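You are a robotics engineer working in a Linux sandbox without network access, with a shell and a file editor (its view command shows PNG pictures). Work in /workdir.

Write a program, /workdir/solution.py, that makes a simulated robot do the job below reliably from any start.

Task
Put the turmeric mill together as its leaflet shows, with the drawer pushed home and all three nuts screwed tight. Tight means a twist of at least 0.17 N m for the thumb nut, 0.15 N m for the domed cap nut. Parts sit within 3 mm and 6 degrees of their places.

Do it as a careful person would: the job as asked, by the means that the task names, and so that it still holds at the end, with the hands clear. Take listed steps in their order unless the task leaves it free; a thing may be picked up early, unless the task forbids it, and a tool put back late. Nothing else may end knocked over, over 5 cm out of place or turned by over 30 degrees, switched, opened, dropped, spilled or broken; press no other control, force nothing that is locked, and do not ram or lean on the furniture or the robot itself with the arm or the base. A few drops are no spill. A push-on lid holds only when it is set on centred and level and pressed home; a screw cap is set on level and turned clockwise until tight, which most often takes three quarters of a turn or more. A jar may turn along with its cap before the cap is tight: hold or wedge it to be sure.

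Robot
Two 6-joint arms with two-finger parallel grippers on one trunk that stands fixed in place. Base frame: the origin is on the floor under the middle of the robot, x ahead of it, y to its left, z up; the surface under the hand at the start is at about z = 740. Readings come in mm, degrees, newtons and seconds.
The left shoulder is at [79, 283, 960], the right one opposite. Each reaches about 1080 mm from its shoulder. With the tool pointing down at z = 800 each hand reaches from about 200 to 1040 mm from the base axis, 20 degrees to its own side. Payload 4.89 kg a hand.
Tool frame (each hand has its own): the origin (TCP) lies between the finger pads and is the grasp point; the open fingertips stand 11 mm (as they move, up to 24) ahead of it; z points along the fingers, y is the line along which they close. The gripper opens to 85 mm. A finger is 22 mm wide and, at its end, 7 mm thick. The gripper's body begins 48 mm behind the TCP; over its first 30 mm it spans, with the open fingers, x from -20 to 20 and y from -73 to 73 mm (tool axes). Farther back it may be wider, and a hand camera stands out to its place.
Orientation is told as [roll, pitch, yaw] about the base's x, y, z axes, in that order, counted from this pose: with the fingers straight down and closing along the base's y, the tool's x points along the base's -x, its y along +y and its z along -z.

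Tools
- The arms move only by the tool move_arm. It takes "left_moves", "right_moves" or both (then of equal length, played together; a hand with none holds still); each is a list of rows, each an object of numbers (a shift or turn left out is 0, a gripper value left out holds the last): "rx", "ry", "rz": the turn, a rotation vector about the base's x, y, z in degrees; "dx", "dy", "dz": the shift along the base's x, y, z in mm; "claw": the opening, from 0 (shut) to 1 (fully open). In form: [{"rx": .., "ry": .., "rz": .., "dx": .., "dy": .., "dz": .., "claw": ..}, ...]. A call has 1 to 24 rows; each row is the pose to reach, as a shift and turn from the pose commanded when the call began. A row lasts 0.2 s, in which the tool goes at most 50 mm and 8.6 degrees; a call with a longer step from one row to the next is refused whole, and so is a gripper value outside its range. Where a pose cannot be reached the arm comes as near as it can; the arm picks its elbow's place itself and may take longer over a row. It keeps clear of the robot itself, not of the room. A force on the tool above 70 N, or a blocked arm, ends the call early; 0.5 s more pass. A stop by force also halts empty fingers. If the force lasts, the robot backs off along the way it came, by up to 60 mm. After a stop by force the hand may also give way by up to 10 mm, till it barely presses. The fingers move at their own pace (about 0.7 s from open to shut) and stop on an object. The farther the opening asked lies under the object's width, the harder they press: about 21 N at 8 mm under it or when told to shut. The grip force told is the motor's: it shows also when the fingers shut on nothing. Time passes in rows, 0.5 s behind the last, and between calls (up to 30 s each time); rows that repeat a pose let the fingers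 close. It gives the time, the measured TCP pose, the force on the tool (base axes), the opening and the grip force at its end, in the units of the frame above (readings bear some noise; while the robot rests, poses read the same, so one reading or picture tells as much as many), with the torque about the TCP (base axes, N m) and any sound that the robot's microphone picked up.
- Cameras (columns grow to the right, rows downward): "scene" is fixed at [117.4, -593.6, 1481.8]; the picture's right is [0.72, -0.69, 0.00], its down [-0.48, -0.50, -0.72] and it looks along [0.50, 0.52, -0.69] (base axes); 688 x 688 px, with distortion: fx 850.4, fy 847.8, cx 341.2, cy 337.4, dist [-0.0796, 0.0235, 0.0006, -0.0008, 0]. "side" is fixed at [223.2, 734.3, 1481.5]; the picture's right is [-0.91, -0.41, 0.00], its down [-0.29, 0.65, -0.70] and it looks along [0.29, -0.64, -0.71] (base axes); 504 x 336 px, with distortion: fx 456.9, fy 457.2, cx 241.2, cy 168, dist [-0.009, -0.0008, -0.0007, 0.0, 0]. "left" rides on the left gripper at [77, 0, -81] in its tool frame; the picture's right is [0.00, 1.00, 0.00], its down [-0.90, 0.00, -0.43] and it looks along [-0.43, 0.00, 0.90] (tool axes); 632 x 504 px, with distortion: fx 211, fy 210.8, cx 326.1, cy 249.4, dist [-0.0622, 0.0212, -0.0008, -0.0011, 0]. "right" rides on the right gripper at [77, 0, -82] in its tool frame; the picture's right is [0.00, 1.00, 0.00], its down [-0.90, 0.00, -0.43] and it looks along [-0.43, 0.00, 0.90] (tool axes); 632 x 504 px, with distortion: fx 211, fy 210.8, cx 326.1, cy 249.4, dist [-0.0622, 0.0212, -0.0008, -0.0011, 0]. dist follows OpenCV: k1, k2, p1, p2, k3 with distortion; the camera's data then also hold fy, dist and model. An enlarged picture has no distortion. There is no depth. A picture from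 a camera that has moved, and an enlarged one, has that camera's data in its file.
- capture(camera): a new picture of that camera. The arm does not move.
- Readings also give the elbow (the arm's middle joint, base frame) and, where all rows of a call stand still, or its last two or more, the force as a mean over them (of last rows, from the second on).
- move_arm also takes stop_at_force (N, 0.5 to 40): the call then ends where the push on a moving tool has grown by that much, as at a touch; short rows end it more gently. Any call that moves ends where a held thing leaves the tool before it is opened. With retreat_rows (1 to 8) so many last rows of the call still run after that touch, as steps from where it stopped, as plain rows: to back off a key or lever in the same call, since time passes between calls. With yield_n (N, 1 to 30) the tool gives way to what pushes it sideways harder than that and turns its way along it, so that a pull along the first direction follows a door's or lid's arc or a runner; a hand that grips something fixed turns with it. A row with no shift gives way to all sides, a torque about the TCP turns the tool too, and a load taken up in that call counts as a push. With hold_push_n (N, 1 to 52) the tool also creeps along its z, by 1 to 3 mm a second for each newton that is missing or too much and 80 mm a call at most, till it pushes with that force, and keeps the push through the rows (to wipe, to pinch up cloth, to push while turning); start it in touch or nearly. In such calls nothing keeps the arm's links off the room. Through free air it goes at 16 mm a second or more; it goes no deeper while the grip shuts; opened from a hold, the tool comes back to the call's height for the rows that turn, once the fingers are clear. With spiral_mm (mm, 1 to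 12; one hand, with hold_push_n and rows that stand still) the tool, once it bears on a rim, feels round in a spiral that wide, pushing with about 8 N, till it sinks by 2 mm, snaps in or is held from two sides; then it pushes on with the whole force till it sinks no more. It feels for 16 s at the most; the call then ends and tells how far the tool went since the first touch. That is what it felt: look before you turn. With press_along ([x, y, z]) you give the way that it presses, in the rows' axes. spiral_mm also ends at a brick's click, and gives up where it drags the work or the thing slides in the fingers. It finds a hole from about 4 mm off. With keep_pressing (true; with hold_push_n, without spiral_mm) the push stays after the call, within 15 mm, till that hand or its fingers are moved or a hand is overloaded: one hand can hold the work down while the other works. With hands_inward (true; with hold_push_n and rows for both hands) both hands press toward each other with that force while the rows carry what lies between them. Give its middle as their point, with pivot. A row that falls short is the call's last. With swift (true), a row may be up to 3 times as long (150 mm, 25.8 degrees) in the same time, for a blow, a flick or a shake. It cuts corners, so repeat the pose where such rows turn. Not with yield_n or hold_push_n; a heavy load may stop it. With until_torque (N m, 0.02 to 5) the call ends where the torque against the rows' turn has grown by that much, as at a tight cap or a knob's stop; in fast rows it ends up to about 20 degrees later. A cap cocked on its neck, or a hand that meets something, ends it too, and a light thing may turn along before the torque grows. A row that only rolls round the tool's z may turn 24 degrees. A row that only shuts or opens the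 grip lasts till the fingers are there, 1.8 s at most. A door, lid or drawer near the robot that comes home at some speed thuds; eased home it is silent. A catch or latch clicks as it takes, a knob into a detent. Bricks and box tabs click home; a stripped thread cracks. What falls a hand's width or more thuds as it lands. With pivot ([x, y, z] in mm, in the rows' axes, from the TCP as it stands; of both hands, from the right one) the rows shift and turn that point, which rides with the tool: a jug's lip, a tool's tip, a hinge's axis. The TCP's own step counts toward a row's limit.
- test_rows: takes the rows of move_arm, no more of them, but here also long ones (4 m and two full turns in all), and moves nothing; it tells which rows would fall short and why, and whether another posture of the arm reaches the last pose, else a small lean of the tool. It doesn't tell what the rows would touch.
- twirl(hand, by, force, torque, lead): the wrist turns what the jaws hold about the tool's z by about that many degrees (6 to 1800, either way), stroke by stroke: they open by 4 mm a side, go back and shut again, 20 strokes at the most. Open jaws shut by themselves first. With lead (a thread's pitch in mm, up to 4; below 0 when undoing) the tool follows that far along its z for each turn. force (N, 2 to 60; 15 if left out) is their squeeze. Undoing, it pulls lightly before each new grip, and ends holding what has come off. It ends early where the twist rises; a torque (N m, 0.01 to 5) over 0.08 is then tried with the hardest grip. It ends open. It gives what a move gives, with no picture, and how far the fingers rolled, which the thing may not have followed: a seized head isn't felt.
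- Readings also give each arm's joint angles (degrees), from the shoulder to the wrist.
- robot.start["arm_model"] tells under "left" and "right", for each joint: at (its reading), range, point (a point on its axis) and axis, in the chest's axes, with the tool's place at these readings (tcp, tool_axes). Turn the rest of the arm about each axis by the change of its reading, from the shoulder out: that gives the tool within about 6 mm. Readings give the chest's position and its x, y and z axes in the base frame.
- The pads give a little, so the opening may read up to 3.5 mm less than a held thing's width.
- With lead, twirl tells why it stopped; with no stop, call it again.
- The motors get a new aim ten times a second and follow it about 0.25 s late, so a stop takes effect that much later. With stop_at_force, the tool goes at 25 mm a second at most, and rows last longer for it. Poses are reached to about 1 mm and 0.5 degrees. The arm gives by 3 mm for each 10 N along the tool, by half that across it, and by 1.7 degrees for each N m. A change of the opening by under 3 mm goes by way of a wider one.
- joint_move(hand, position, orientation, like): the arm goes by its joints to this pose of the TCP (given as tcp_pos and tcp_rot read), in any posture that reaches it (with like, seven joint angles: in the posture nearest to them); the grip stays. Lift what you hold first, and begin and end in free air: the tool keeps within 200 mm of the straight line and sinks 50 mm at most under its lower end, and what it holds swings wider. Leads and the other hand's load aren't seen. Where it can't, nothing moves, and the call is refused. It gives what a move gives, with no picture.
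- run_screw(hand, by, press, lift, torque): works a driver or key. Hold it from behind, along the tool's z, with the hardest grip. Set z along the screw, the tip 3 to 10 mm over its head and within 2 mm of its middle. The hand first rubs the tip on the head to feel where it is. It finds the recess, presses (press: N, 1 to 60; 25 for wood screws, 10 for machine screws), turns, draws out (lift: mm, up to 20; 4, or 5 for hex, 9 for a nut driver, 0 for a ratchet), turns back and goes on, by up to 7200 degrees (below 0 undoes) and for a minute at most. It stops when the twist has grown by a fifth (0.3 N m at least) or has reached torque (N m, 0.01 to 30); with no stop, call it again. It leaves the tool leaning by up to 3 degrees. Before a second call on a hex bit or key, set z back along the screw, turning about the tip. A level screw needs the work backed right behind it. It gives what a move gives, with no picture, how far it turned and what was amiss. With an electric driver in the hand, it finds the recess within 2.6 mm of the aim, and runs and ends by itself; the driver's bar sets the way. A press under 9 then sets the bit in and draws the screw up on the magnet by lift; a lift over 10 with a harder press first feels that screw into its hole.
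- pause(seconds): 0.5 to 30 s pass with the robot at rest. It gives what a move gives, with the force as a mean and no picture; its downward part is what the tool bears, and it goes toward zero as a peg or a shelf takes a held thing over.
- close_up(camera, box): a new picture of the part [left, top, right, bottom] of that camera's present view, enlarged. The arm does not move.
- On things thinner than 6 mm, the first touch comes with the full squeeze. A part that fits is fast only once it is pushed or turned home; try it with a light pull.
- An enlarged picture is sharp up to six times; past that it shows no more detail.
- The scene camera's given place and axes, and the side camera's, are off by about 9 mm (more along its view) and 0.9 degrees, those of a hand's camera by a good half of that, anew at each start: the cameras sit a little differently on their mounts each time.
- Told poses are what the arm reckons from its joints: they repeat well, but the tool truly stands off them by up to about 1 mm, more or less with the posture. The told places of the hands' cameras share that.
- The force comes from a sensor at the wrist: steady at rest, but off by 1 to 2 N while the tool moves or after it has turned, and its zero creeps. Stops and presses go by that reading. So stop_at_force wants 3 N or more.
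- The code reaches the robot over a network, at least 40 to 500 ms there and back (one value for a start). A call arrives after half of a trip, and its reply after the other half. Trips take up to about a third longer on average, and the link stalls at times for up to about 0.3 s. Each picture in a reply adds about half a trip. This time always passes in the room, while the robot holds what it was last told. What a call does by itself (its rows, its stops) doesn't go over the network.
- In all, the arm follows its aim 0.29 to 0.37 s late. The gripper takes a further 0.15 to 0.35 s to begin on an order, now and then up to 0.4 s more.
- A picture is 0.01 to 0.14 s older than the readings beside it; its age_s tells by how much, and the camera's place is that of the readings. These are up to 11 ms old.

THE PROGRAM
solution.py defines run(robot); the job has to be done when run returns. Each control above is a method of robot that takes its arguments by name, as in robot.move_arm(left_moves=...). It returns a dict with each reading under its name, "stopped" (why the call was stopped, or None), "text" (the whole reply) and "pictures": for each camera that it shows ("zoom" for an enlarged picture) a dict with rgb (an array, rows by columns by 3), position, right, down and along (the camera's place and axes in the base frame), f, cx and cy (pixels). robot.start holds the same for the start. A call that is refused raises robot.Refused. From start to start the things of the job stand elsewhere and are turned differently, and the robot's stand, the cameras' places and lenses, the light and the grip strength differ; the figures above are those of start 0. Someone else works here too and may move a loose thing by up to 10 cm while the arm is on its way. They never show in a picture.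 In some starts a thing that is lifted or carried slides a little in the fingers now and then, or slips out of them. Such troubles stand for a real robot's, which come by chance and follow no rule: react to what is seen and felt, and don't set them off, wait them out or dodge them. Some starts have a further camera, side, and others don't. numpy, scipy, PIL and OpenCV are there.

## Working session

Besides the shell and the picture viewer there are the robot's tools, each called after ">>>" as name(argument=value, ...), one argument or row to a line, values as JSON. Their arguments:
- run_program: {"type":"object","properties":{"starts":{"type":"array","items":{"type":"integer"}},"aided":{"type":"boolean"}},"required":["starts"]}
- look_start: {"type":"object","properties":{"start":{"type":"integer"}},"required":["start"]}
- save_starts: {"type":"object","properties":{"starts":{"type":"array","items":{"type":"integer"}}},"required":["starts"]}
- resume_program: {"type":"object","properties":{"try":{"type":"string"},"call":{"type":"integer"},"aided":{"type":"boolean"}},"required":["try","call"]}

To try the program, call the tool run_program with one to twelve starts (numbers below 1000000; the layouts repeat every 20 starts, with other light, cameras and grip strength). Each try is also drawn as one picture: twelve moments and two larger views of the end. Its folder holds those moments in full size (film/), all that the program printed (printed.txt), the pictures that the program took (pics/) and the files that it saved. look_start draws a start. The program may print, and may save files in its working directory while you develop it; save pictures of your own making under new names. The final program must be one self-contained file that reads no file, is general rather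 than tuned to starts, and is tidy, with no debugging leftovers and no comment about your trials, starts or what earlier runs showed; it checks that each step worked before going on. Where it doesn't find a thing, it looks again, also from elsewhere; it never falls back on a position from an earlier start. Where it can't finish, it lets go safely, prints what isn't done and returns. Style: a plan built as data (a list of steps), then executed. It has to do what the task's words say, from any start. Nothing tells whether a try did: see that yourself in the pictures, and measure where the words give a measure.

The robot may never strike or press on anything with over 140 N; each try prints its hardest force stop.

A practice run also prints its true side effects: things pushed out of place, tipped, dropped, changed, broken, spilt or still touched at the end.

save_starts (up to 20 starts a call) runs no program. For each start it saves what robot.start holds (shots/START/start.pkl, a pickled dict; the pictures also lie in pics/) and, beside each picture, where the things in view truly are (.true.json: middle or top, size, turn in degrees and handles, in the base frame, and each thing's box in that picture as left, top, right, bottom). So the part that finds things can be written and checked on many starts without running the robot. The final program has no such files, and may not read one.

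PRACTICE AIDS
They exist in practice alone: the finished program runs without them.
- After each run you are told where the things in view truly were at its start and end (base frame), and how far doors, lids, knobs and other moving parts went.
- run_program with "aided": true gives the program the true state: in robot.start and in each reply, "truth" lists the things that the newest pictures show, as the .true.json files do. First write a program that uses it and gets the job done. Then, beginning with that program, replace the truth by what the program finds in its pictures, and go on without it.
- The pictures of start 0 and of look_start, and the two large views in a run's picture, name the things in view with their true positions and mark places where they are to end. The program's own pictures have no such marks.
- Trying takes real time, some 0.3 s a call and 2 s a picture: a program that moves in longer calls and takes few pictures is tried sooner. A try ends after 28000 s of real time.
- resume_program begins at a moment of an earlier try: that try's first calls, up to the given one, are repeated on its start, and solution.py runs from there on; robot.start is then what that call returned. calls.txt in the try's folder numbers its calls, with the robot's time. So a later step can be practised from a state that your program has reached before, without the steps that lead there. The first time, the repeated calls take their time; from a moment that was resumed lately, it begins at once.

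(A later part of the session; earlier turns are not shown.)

View /workdir/my/a.jpg

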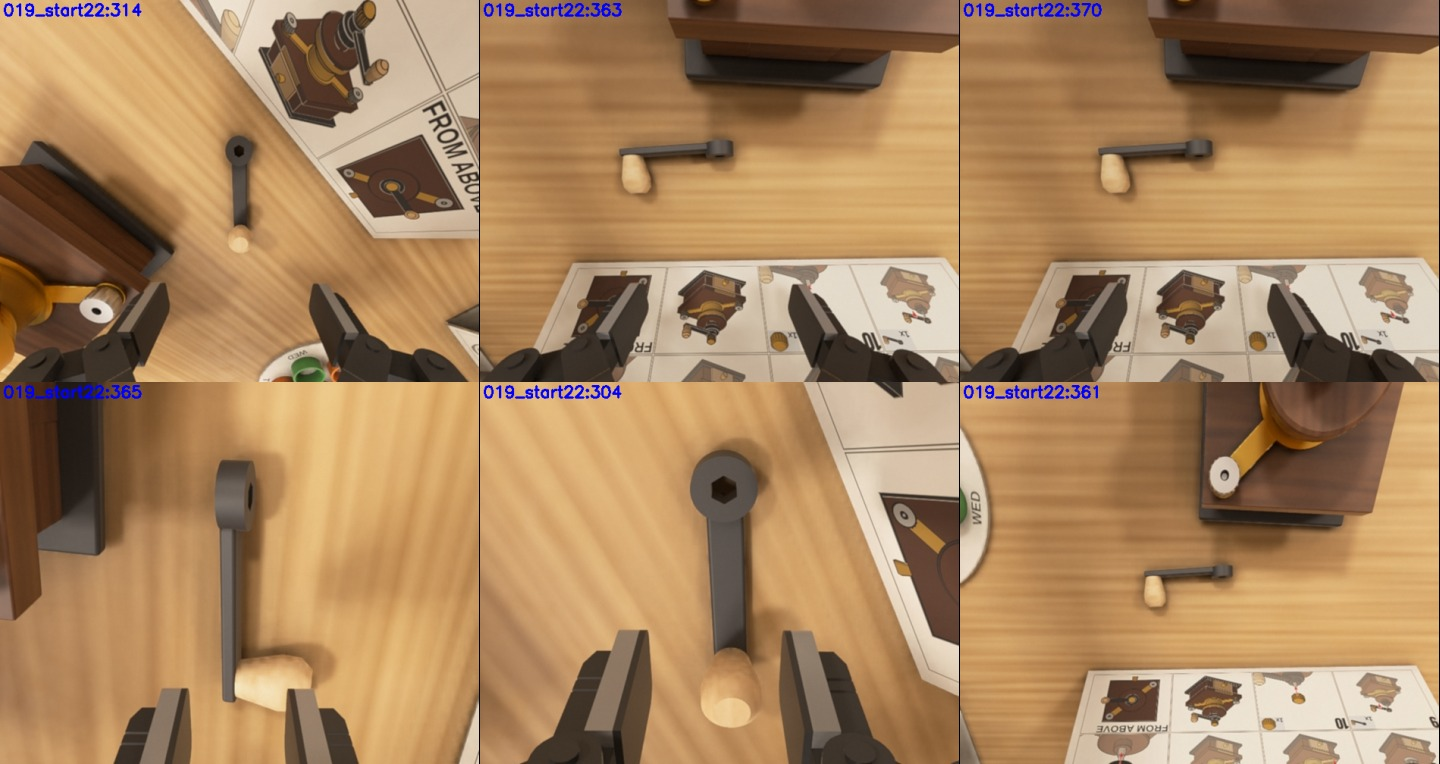

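```bash
cd /workdir/my; cat t18.py; wc -l src/*
```

```text
import sys,time; from sol import *; import sol,rd; from mont import mont
L=[]
for run,call in [('019_start22',c) for c in (363,370,372,314,337,351)]:
    v=rd.view(run,call); near=v.guesses[0][1]; t=time.time(); R=[]
    m0=sol.measure
    def m(*a):
        p=m0(*a); R.append((p.shape.tilt,getattr(p.shape,'lean',0),round(p.yaw),round(float(p.score),2),round(evidence(v,p,a[2]),1))); return p
    sol.measure=m; p=sol.find_resting(v,CRANK,near,[]); sol.measure=m0
    print(call,sorted(R,key=lambda r:-r[3])[:4],p.place.round(1),round(time.time()-t,1))
    if call==363: keep=p
    L.append((v,p))
v=rd.view('019_start22',365); p=measure(v,keep,v.unhidden(),8); print(p.score,p.place,p.yaw); L.append((v,p))
out=[]
for v,p in [L[0],L[-1]]:
    im=cv2.resize(v.rgb[:,:,::-1],None,fx=3,fy=3)
    for x,y in v.project(p.world(p.shape.outline(p.local(v.camera()[0])))): cv2.circle(im,(int(3*x+1),int(3*y+1)),1,(255,0,0),-1)
    for x,y in v.project(p.world(p.shape.painted)): cv2.circle(im,(int(3*x+1),int(3*y+1)),1,(0,255,0),-1)
    c=v.project(p.world(p.shape.solid)).mean(0)*3; h=int(75*3*v.scale(p.place)); out.append(cv2.getRectSubPix(im,(2*h,2*h),tuple(map(float,c))))
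mont(out,'a.jpg',2,640,640)
for sh in CRANK.rests[1:]:
    g=sh.grips[1]; part=Part(sh,np.zeros(3),0); pose=Pose(part.point(*g.spot),180,g.pitch); H=Hold.of(part,pose); T=H.tipped()
    q=T.pose_for(np.zeros(3),0); pts=moved(np.vstack(gripper_blocks(24)),q.tool,q.place); over=pts[(abs(pts[:,1])<8)&(pts[:,0]<84)]
    print(g, 'lowest before',moved(np.vstack(gripper_blocks(24)),pose.tool,pose.place)[:,2].min(),'after',pts[:,2].min(),q)
   92 src/10_head.py
  344 src/20_shapes.py
  361 src/30_vision.py
  278 src/40_arm.py
  382 src/50_bench.py
  420 src/60_job.py
   51 src/70_plan.py
 1928 total
```

```bash
cd /workdir/my; cat src/10_head.py src/20_shapes.py
```

```text
"""Puts the turmeric mill together with two arms, guided by the hands' cameras and wrist sensors.

Lengths are in mm, angles in degrees, and heights are counted from the table top.
"""
from dataclasses import dataclass, replace
from functools import cache, cached_property
from itertools import chain, islice, pairwise

import cv2
import numpy as np
from scipy.optimize import least_squares
from scipy.spatial import cKDTree
from scipy.spatial.transform import Rotation

TABLE = 740.0
UP = np.array([0.0, 0.0, 1.0])


class Trouble(Exception):
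    """A step did not work, and may be tried again."""


class Missing(Trouble):
    """A part cannot be found, or cannot be taken where it lies."""


# ---------------------------------------------------------------- geometry

def heading(angle):
    return np.array([np.cos(np.radians(angle)), np.sin(np.radians(angle)), 0.0])


def bearing(vector):
    return float(np.degrees(np.arctan2(vector[1], vector[0])))


def wrap(angle, period=360.0):
    return (angle + period / 2) % period - period / 2


def spin(angle):
    return np.column_stack([heading(angle), heading(angle + 90), UP])


def gap(a, b):
    """Distance as seen from above."""
    return float(np.hypot(a[0] - b[0], a[1] - b[1]))


def at_height(point, z):
    return np.array([point[0], point[1], z], float)


def line(a, b, step=3.0):
    """Samples of a straight edge, each a point and a direction."""
    a, b = np.array(a, float), np.array(b, float)
    length = np.linalg.norm(b - a)
    count = max(2, round(length / step))
    share = (np.arange(count) + 0.5) / count
    return np.hstack([a + np.outer(share, b - a), np.tile((b - a) / length, (count, 1))])


def arc(radius, z, x=0.0, y=0.0, start=0.0, end=360.0, step=3.0):
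    """Samples of a level round edge, each a point and a direction."""
    count = max(round((end - start) / 22.5), round(radius * np.radians(end - start) / step))
    angles = start + (end - start) * (np.arange(count) + 0.5) / count
    return np.array([[*(heading(a) * radius + [x, y, z]), *heading(a + 90)] for a in angles])


def frame(x0, x1, y0, y1, z, step=3.0):
    corners = [(x0, y0, z), (x1, y0, z), (x1, y1, z), (x0, y1, z)]
    return np.vstack([line(corners[i - 1], corners[i], step) for i in range(4)])


def slab(x0, x1, y0, y1, z, step=5.0):
    """Points that cover a level rectangle."""
    xs, ys = (np.linspace(a, b, int(np.ceil((b - a) / step)) + 1) for a, b in ((x0, x1), (y0, y1)))
    return np.array([(x, y, z) for x in xs for y in ys], float)


def disc(radius, z, x=0.0, y=0.0, inner=0.0, step=5.0):
    """Points that cover a level disc or ring."""
    radii = np.linspace(inner, radius, int(np.ceil((radius - inner) / step)) + 1)
    return np.vstack([arc(r, z, x, y, step=step)[:, :3] for r in radii])


def moved(samples, turn, shift):
    """Points, or edge samples, taken into another frame."""
    parts = [samples[:, :3] @ turn.T + shift]
    return np.hstack(parts + [samples[:, 3:] @ turn.T] if samples.shape[1] > 3 else parts)


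# ---------------------------------------------------------------- the parts

ANY_TURN = tuple(range(0, 360, 10))


@dataclass(frozen=True)
class Grip:
    """How the fingers take a part."""
    spot: tuple            # where the TCP goes, in the part's frame
    width: float
    opening: float
    turns: tuple = ANY_TURN    # the hand's possible yaws, counted from the part's
    pitch: float = 0.0
    ahead: float = 0.0     # how far the TCP goes past that spot, along the hand's heading
    rough: bool = False    # whether it is good only for moving the part to a free spot


@dataclass(frozen=True, eq=False)
class Round:
    """A round part as a solid, by which it is known and gripped when it has fallen over."""
    corners: tuple         # (radius, height) round its section, from the foot outward and up
    waist: float           # the height along its axis at which the fingers take it then
    tilts: tuple = (90, 180)    # at which it may come to rest

    @cached_property
    def skin(self):
        corners = [(radius, 0, z) for radius, z in self.corners]
        rings = np.vstack([corners] + [line(a, b, 5)[:, :3] for a, b in pairwise(corners)])
        return np.vstack([arc(radius, z, step=5)[:, :3] for radius, _, z in rings])

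    def holds(self, points):
        radii, heights = np.array(self.corners).T
        return np.hypot(points[..., 0], points[..., 1]) < np.interp(points[..., 2], heights, radii, 0, 0) - 0.3

    def creases(self, eye):
        """Samples of the edges and the skyline that show from this point."""
        corners, found = np.array(self.corners, float), []
        bands = np.roll(corners, -1, 0) - corners
        bands /= np.linalg.norm(bands, axis=1, keepdims=True)
        for (radius, z), below, above in zip(corners, np.roll(bands, 1, 0), bands):
            rim = arc(radius, z, step=1.5)
            outward = ((eye - rim[:, :3]) * np.cross(rim[:, 3:], UP)).sum(1)
            first, second = (rise * outward > spread * (eye[2] - z) for spread, rise in (below, above))
            found.append(rim[((first != second) | first & (below @ above < 0.8)) & (radius > 0)])
        for (r0, z0), (r1, z1) in pairwise(self.corners):
            cosine = (r0 + (r1 - r0) / (z1 - z0) * (eye[2] - z0)) / max(gap(eye, (0, 0)), 1) if z1 > z0 else 1
            for side in (1, -1) if abs(cosine) < 1 else ():
                way = heading(bearing(eye) + side * np.degrees(np.arccos(cosine)))
                found.append(line(way * r0 + z0 * UP, way * r1 + z1 * UP, 1.5))
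        samples = np.vstack(found)
        rays = (eye - samples[:, :3]) / np.linalg.norm(eye - samples[:, :3], axis=1, keepdims=True)
        return samples[~self.holds(samples[:, :3] + np.arange(1.0, 30)[:, None, None] * rays).any(0)]

    def outline(self, eye, tilt, *ridges):
        """Level edge samples, on a few levels, that look from this point like its edges when it rests at this tilt."""
        turn, shift = self.resting(tilt)
        samples = moved(np.vstack([self.creases((eye - shift) @ turn), *ridges]), turn, shift)
        rays = (samples[:, :3] - eye) / (samples[:, 2:3] - eye[2])
        points, ways = samples[:, :3] - rays * wrap(samples[:, 2:3], 2), samples[:, 3:] - rays * samples[:, 5:]
        return np.hstack([points.round(3), ways / (np.linalg.norm(ways, axis=1, keepdims=True) + 1e-9)])

    def resting(self, tilt):
        """The turn and shift that lay it on the table with its top tipped toward x and its waist over the origin."""
        turn = Rotation.from_euler('y', tilt, degrees=True).as_matrix()
        return turn, at_height(-self.waist * turn[:, 2], -(self.skin @ turn[2]).min())

    def waist_height(self, tilt):
        return float(moved(self.waist * UP[None], *self.resting(tilt))[0, 2])


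@dataclass(frozen=True, eq=False)
class Shape:
    """What a kind of part looks like, standing upright with its foot at the origin."""
    name: str
    edges: np.ndarray      # edges that show from any side above
    paint: str
    painted: np.ndarray    # points that have that paint
    blocks: tuple          # the tops of convex pieces that together enclose it
    grip: Grip = None
    drums: tuple = ()      # (x, radius, bottom, top) of round pieces, whose outline depends on the view
    period: float = 0.0    # the turn after which it looks the same; 0 if it is round
    match: float = 0.4     # the least score at which it counts as seen
    round: Round = None
    tilt: float = 0.0
    spare_grips: tuple = ()

    @cached_property
    def grips(self):
        return (self.grip,)

    @cached_property
    def rough_grips(self):
        """Grips for a tight spot: leaning, and from any side of a stubby part or anywhere along a lying rod."""
        if not self.round or self.height > 60 or self.spare_grips:
            return self.spare_grips
        rod, reach, grips = self.radius > 60, tip_reach(self.grip.width), []
        grip = replace(self.grip, opening=32, turns=(-30, 0, 30, 150, 180, 210)) if rod else replace(self.grip, turns=ANY_TURN)
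        for pitch in (0, 12, -12, 30, -30):
            cosine, sine, _ = heading(pitch)
            height = max(self.round.waist_height(self.tilt) - 8, 2.5 + 11 * abs(sine)) + reach * cosine
            grips += [replace(grip, spot=(x, 0, height), pitch=pitch, ahead=(16 - reach) * sine, rough=True)
                      for x in ((0, 22, 44) if rod else (0,))]
        return tuple(grips)

    @cached_property
    def rests(self):
        """The shapes that it may have after a fall, the upright one first."""
        return (self, *(fallen(self, tilt) for tilt in (self.round.tilts if self.round else ())))

    def outline(self, eye):
        """Edge samples as seen from this point."""
        found = [self.edges]
        for x, radius, bottom, top in self.drums:
            toward = bearing(eye - [x, 0, 0])
            half = np.degrees(np.arccos(min(0.9, radius / max(gap(eye, (x, 0)), 1.0))))
            found.append(arc(radius, top, x, 0, step=max(radius / 8, 0.7)))
            if bottom < 4:
                found.append(arc(radius, bottom, x, 0, toward - half, toward + half, 2.0))
            for side in (half, -half):
                foot = heading(toward + side) * radius + [x, 0, 0]
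                found.append(line(foot + bottom * UP, foot + top * UP, 5.0))
                found[-1][:, 3:] = heading(bearing(eye - foot))    # looks just like an upright edge from there
        return np.vstack(found)

    @cached_property
    def solid(self):
        return np.vstack(self.blocks)

    @cached_property
    def surround(self):
        """Points on the table a little way round it."""
        points = disc(self.radius + 18, 0)
        distance = cKDTree(self.solid[:, :2]).query(points[:, :2])[0]
        return points[(distance > 10) & (distance < 19)]

    @cached_property
    def radius(self):
        return float(np.hypot(self.solid[:, 0], self.solid[:, 1]).max())

    @cached_property
    def height(self):
        return float(self.solid[:, 2].max())


class BoxShape(Shape):
    def outline(self, eye):
        """The top plate's edges, and those under it that it doesn't hide."""
        low = np.vstack([frame(-half, half, -half, half, z, 10) for half, z in ((PLATE, 60.5), (75, 12), (75, 0))])
        for z in (62, BOX_TOP):
            crossing = low[:, :2] + (eye[:2] - low[:, :2]) * (z - low[:, 2:3]) / (eye[2] - low[:, 2:3])
            low = low[np.abs(crossing).max(1) > PLATE + (z == BOX_TOP)]
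        return np.vstack([self.edges, low])


@dataclass(frozen=True, eq=False)
class Fallen(Shape):
    """A round part, or one with a round piece to take it by, that has fallen over with its top tipped toward its x."""
    upright: Shape = None
    foot: tuple = (0, 0)   # of the whole part, from the round piece's foot
    lean: float = 0.0      # the way in which it has tipped, in the upright part's frame
    ridges: tuple = ()     # the edges of the other pieces, in the round piece's frame
    floor: float = 0.0     # how far the fingers have to stay above the round piece's foot

    @property
    def rests(self):
        return self.upright.rests

    def outline(self, eye):
        return self.round.outline(eye, self.tilt, *self.ridges)

    @cached_property
    def next_tilt(self):
        """How it rests after it has been turned toward upright as far as a hand can do it in one go."""
        return 90 * ((self.tilt - 15) // 90)

    @cached_property
    def grips(self):
        """The plain grip, and one that leans so that the fingers clear the table both before and after that turn."""
        pitches = (self.tilt - self.next_tilt) * np.array([1, -2]) / 3
        cosines, sines = np.cos(np.radians(pitches)), np.sin(np.radians(pitches))
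        heights = np.array([self.round.waist_height(tilt) for tilt in (self.tilt, self.next_tilt)])
        room = np.minimum(heights - [0, self.floor], 20) - [2, -2] - 11 * np.abs(sines)
        aside = np.clip(np.linalg.solve(np.column_stack([cosines, -sines]), room)[1], -7, 7)
        back = tip_reach(self.grip.width) - ((room + aside * sines) / cosines).min()
        spot = (back * sines[0] - aside * cosines[0], 0, heights[0] + back * cosines[0] + aside * sines[0])
        return self.grip, replace(self.grip, spot=spot, turns=(180,), pitch=pitches[0])


@cache
def fallen(upright, tilt):
    if tilt == 0:
        return upright
    body, grip = upright.round, upright.grip
    skin, waist = moved(body.skin, *body.resting(tilt)), body.waist_height(tilt)
    inside = moved(body.skin * [0.85, 0.85, 1], *body.resting(tilt))
    grip = replace(grip, spot=(0, 0, max(waist - 8, 2.5) + tip_reach(grip.width)), turns=(0, 180))
    shape = Fallen(upright.name, None, upright.paint, inside[inside[:, 2] > waist][::4].round(), (skin,), grip,
                   period=360, match=0.3, round=body, tilt=tilt, upright=upright)
    return replace(shape, edges=shape.outline(200 * UP))


class CrankShape(Shape):
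    @cached_property
    def rests(self):
        return self, self.lying(1), self.lying(-1)

    def lying(self, side):
        """The crank on one of its sides, where it rests on the knob's flank and the hub's rim."""
        def from_knob(samples):
            return moved(samples, spin(-90 * side), [0, side * KNOB_X, 0])

        knob = fallen(KNOB, 79)
        ridges = [arc(12, z, start=90 + 90 * side, end=270 + 90 * side, step=1.5) for z in (0, 10)]
        ridges += [line((10, -7.3 * side, z), (82, -7.3 * side, z), 1.5) for z in (0, 5)]
        flank = np.vstack([line((14, -7.3 * side, 2.5), (80, -7.3 * side, 2.5)), ridges[0][::2] + [0, 0, 5, 0, 0, 0]])
        flank, bulk = (moved(from_knob(points[:, :3]), *KNOB.round.resting(79)) for points in (flank, np.vstack(ridges)))
        shape = replace(knob, name=self.name, paint=self.paint, painted=flank.round(), blocks=(*knob.blocks, bulk[::3]),
                        match=0.45, spare_grips=(replace(knob.grip, rough=True),), upright=self, foot=(0, side * KNOB_X), lean=90 * side,
                        ridges=(from_knob(np.vstack(ridges)),), floor=9)
        return replace(shape, edges=shape.outline(200 * UP))


BOX_TOP, PLATE = 77.1, 71.82
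KNOB_X = 76.5
STUD = 79.2

BOX = BoxShape(
    'box', np.vstack([frame(-PLATE, PLATE, -PLATE, PLATE, BOX_TOP, 5), arc(24.56, BOX_TOP)]),
    'brown', disc(62, BOX_TOP, inner=32, step=10),
    (slab(-72, 72, -72, 72, BOX_TOP), frame(-75, 75, -75, 75, 12, 5)[:, :3], disc(3, 94, 56, 56), disc(3, 94, -56, -56)),
    period=90)
DRAWER = Shape(
    'drawer', np.vstack([frame(-27.9, 27.9, -31, 55.4, 34), frame(-24, 24, -31, 51.4, 34),
                         frame(-35.7, 35.7, -38.8, -31, 42.6)]),
    'brass', slab(-3, 3, -55, -49, 24, 3),
    (slab(-28, 28, -31, 55, 34), slab(-36, 36, -39, -31, 43), slab(-7, 7, -56, -39, 28)),
    Grip((0, -35, 36), 71.4, 81, (90, 270)), period=360, match=0.33)
RING = Shape(
    'ring burr', np.vstack([arc(22.6, 30.4), arc(19.3, 30.4)]),
    'grey', arc(21, 30.4)[:, :3], (disc(24, 30),), Grip((0, 0, 41.5), 47, 66),
    round=Round(((16, 0), (22.6, 0), (23.8, 1.3), (23.8, 29.1), (22.6, 30.4), (19.3, 30.4)), 15))
SHAFT = Shape(
    'burr shaft', arc(14.2, 1.2, step=3),
    'dark', disc(12, 1.2, inner=6, step=3), (disc(15, 25), disc(6, 126)), Grip((0, 0, 97), 11.5, 40),
    drums=((0, 6, 26, 102.5), (0, 2.9, 113, 125)), match=0.33,
    round=Round(((0, 0), (14.6, 0), (6, 25), (6, 102.5), (5, 102.5), (5, 111), (2.9, 111), (2.9, 126), (0, 126)), 48, (95.3,)))
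HOPPER = Shape(
    'hopper', np.vstack([arc(40, 52), arc(36, 52, step=6)] + [
        samples for side, turn in ((1, 0), (-1, 180)) for samples in (
            arc(11.4, 4, side * STUD, 0, turn - 125, turn + 125, 2), arc(3.9, 4, side * STUD),
            line((side * 50, 8, 4), (side * 70, 8, 4)), line((side * 50, -8, 4), (side * 70, -8, 4)))]),
    'brass', np.vstack([arc(37, 52, step=10)[:, :3], slab(55, 73, -4, 4, 4), slab(-73, -55, -4, 4, 4)]),
    (disc(40, 52), slab(-90, 90, -11, 11, 4)),
    Grip((0, 0, 48.6), 79.3, 85, (*range(-50, 51, 10), *range(130, 231, 10)), -30), period=180)
THUMB_NUT = Shape(
    'thumb nut', np.vstack([arc(11.1, 16, step=2), arc(3.3, 16)]),
    'grey', disc(9, 16, inner=6, step=3), (disc(12, 16),), Grip((0, 0, 29), 23.3, 40), match=0.65,
    round=Round(((3.3, 0), (8.4, 0), (8.4, 3.5), (11.3, 3.5), (11.3, 16), (3.3, 16)), 10))
LID = Shape(
    'lid', np.vstack([arc(41, 9), arc(13.7, 25.6), arc(6.5, 25.6)]),
    'brown', disc(36, 9, inner=20, step=8), (disc(41, 11), disc(14, 26)), Grip((0, 0, 38), 27.5, 45))
COLLAR = Shape(
    'collar', np.vstack([arc(20, 12.5), arc(6.6, 12.5)]),
    'black', disc(17, 12.5, inner=10, step=4), (disc(20, 13),), Grip((0, 0, 25.5), 39.5, 56),
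    drums=((0, 20, 0, 12),), match=0.5, round=Round(((6.6, 0), (20, 0), (20, 12.5), (6.6, 12.5)), 6.25, (90,)))
KNOB = Shape(
    'knob', None, 'wood', None, (), Grip((0, 0, 27), 23.7, 45),
    round=Round(((0, 5), (8.4, 5), (12.2, 26), (8, 37), (0, 37)), 25))
CRANK = CrankShape(
    'crank', np.vstack([arc(12, 10, step=2), line((14, 7.3, 4), (60, 7.3, 4)),
                        line((14, -7.3, 4), (60, -7.3, 4)), arc(12.2, 26, KNOB_X)]),
    'black', np.vstack([slab(14, 56, -3, 3, 4), arc(8.5, 10)[:, :3]]),
    (disc(12, 10), slab(0, 84, -7, 7, 5), disc(12, 37, 76)), Grip((24, 0, 26.3), 14, 32, (0, 180)),
    drums=((0, 12, 0, 10),), period=360, match=0.45, spare_grips=(Grip((48, 0, 26.3), 14, 26, (0, 180), rough=True),))
CRANK_ARM = replace(CRANK, edges=CRANK.edges[CRANK.edges[:, 0] > 13], painted=slab(20, 56, -3, 3, 4), drums=())
CAP_NUT = Shape(
    'cap nut', arc(11.2, 14.5, step=3),
    'brass', disc(9, 14.5, step=3), (disc(12, 21),), Grip((0, 0, 28), 23.3, 40), drums=((0, 11.2, 1, 14.5),),
    round=Round(((3.3, 0), (8.4, 0), (8.4, 3.5), (11.3, 3.5), (11.3, 15), (9, 18.3), (5, 20.3), (0, 21)), 9,
                (90, 120, 135, 150, 165, 180)))

LOOSE_PARTS = (HOPPER, DRAWER, LID, CRANK, RING, COLLAR, SHAFT, CAP_NUT, THUMB_NUT, THUMB_NUT)


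@dataclass(eq=False)
class Part:
    """One part, with the place of its foot as far as that is known."""
    shape: Shape
    place: np.ndarray = None
    yaw: float = 0.0
    score: float = 0.0     # how well it matched the picture
    clarity: float = 0.0   # the same, by its outline alone
    fitted: bool = False
    last: np.ndarray = None    # where it was when it got lost
    slides: int = 0        # how often it has seemed to slide in the fingers

    def lose(self, near):
        self.place, self.last = None, near

    def world(self, samples):
        return moved(np.atleast_2d(np.asarray(samples, float)), spin(self.yaw), self.place)

    def point(self, x, y, z):
        return self.world([x, y, z])[0]

    def local(self, points):
        return (points - self.place) @ spin(self.yaw)


# ---------------------------------------------------------------- the hand

TILT = np.radians(25.5)
CAMERA_AXES = np.array([[0, -np.cos(TILT), -np.sin(TILT)], [1, 0, 0], [0, -np.sin(TILT), np.cos(TILT)]])
CAMERA_PLACE = np.array([77.0, 0.0, -81.0])
FULL_OPEN = 85.0
PAD_EDGES = np.vstack([
    samples for y in (42.65, -42.65) for samples in (
        line((-5, y, 11.35), (5, y, 11.35), 0.8), line((-11, y, -13.65), (-11, y, 4.35), 1.5),
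        line((9.77, y + np.sign(y), 9.35), (9.77, y + 5.5 * np.sign(y), 9.35), 0.6))])


def tip_reach(opening):
    """How far the fingertips stand ahead of the TCP."""
    return -32.3 + np.sqrt(57.15 ** 2 - (opening / 2 - 5.5) ** 2)


def gripper_blocks(opening):
    """Points on each finger and on the palm, in tool axes."""
    rings = [slab(-half, half, opening / 2, opening / 2 + thick, tip_reach(opening) - back, 7)
             for back, half, thick in ((0, 11, 7), (8, 11, 9), (17, 11, 14), (27, 13, 19), (37, 14, 26), (48, 16, 31))]
    span = 63 + 10 * opening / FULL_OPEN
    rings.append(slab(-18, 18, opening / 2, (opening / 2 + 31 + span) / 2 + 3, tip_reach(opening) - 60, 7))
    palm = [slab(-20, 20, -span, span, z, 12) for z in (-48, -63, -78)] + [arc(38, -68, step=12)[:, :3]]
    return [np.vstack(rings), np.vstack(rings) * [1, -1, 1], np.vstack(palm)]


@cache
def hand_points(opening):
    """Points on the gripper, the camera and the wrist, in tool axes."""
    wrist = [arc(45, z, step=14)[:, :3] for z in (-80, -105, -135, -165, -195)]
    camera = [slab(50, 102, -26, 26, z, 13) for z in (-70, -95)]
    return np.vstack(gripper_blocks(opening) + wrist + camera)
```

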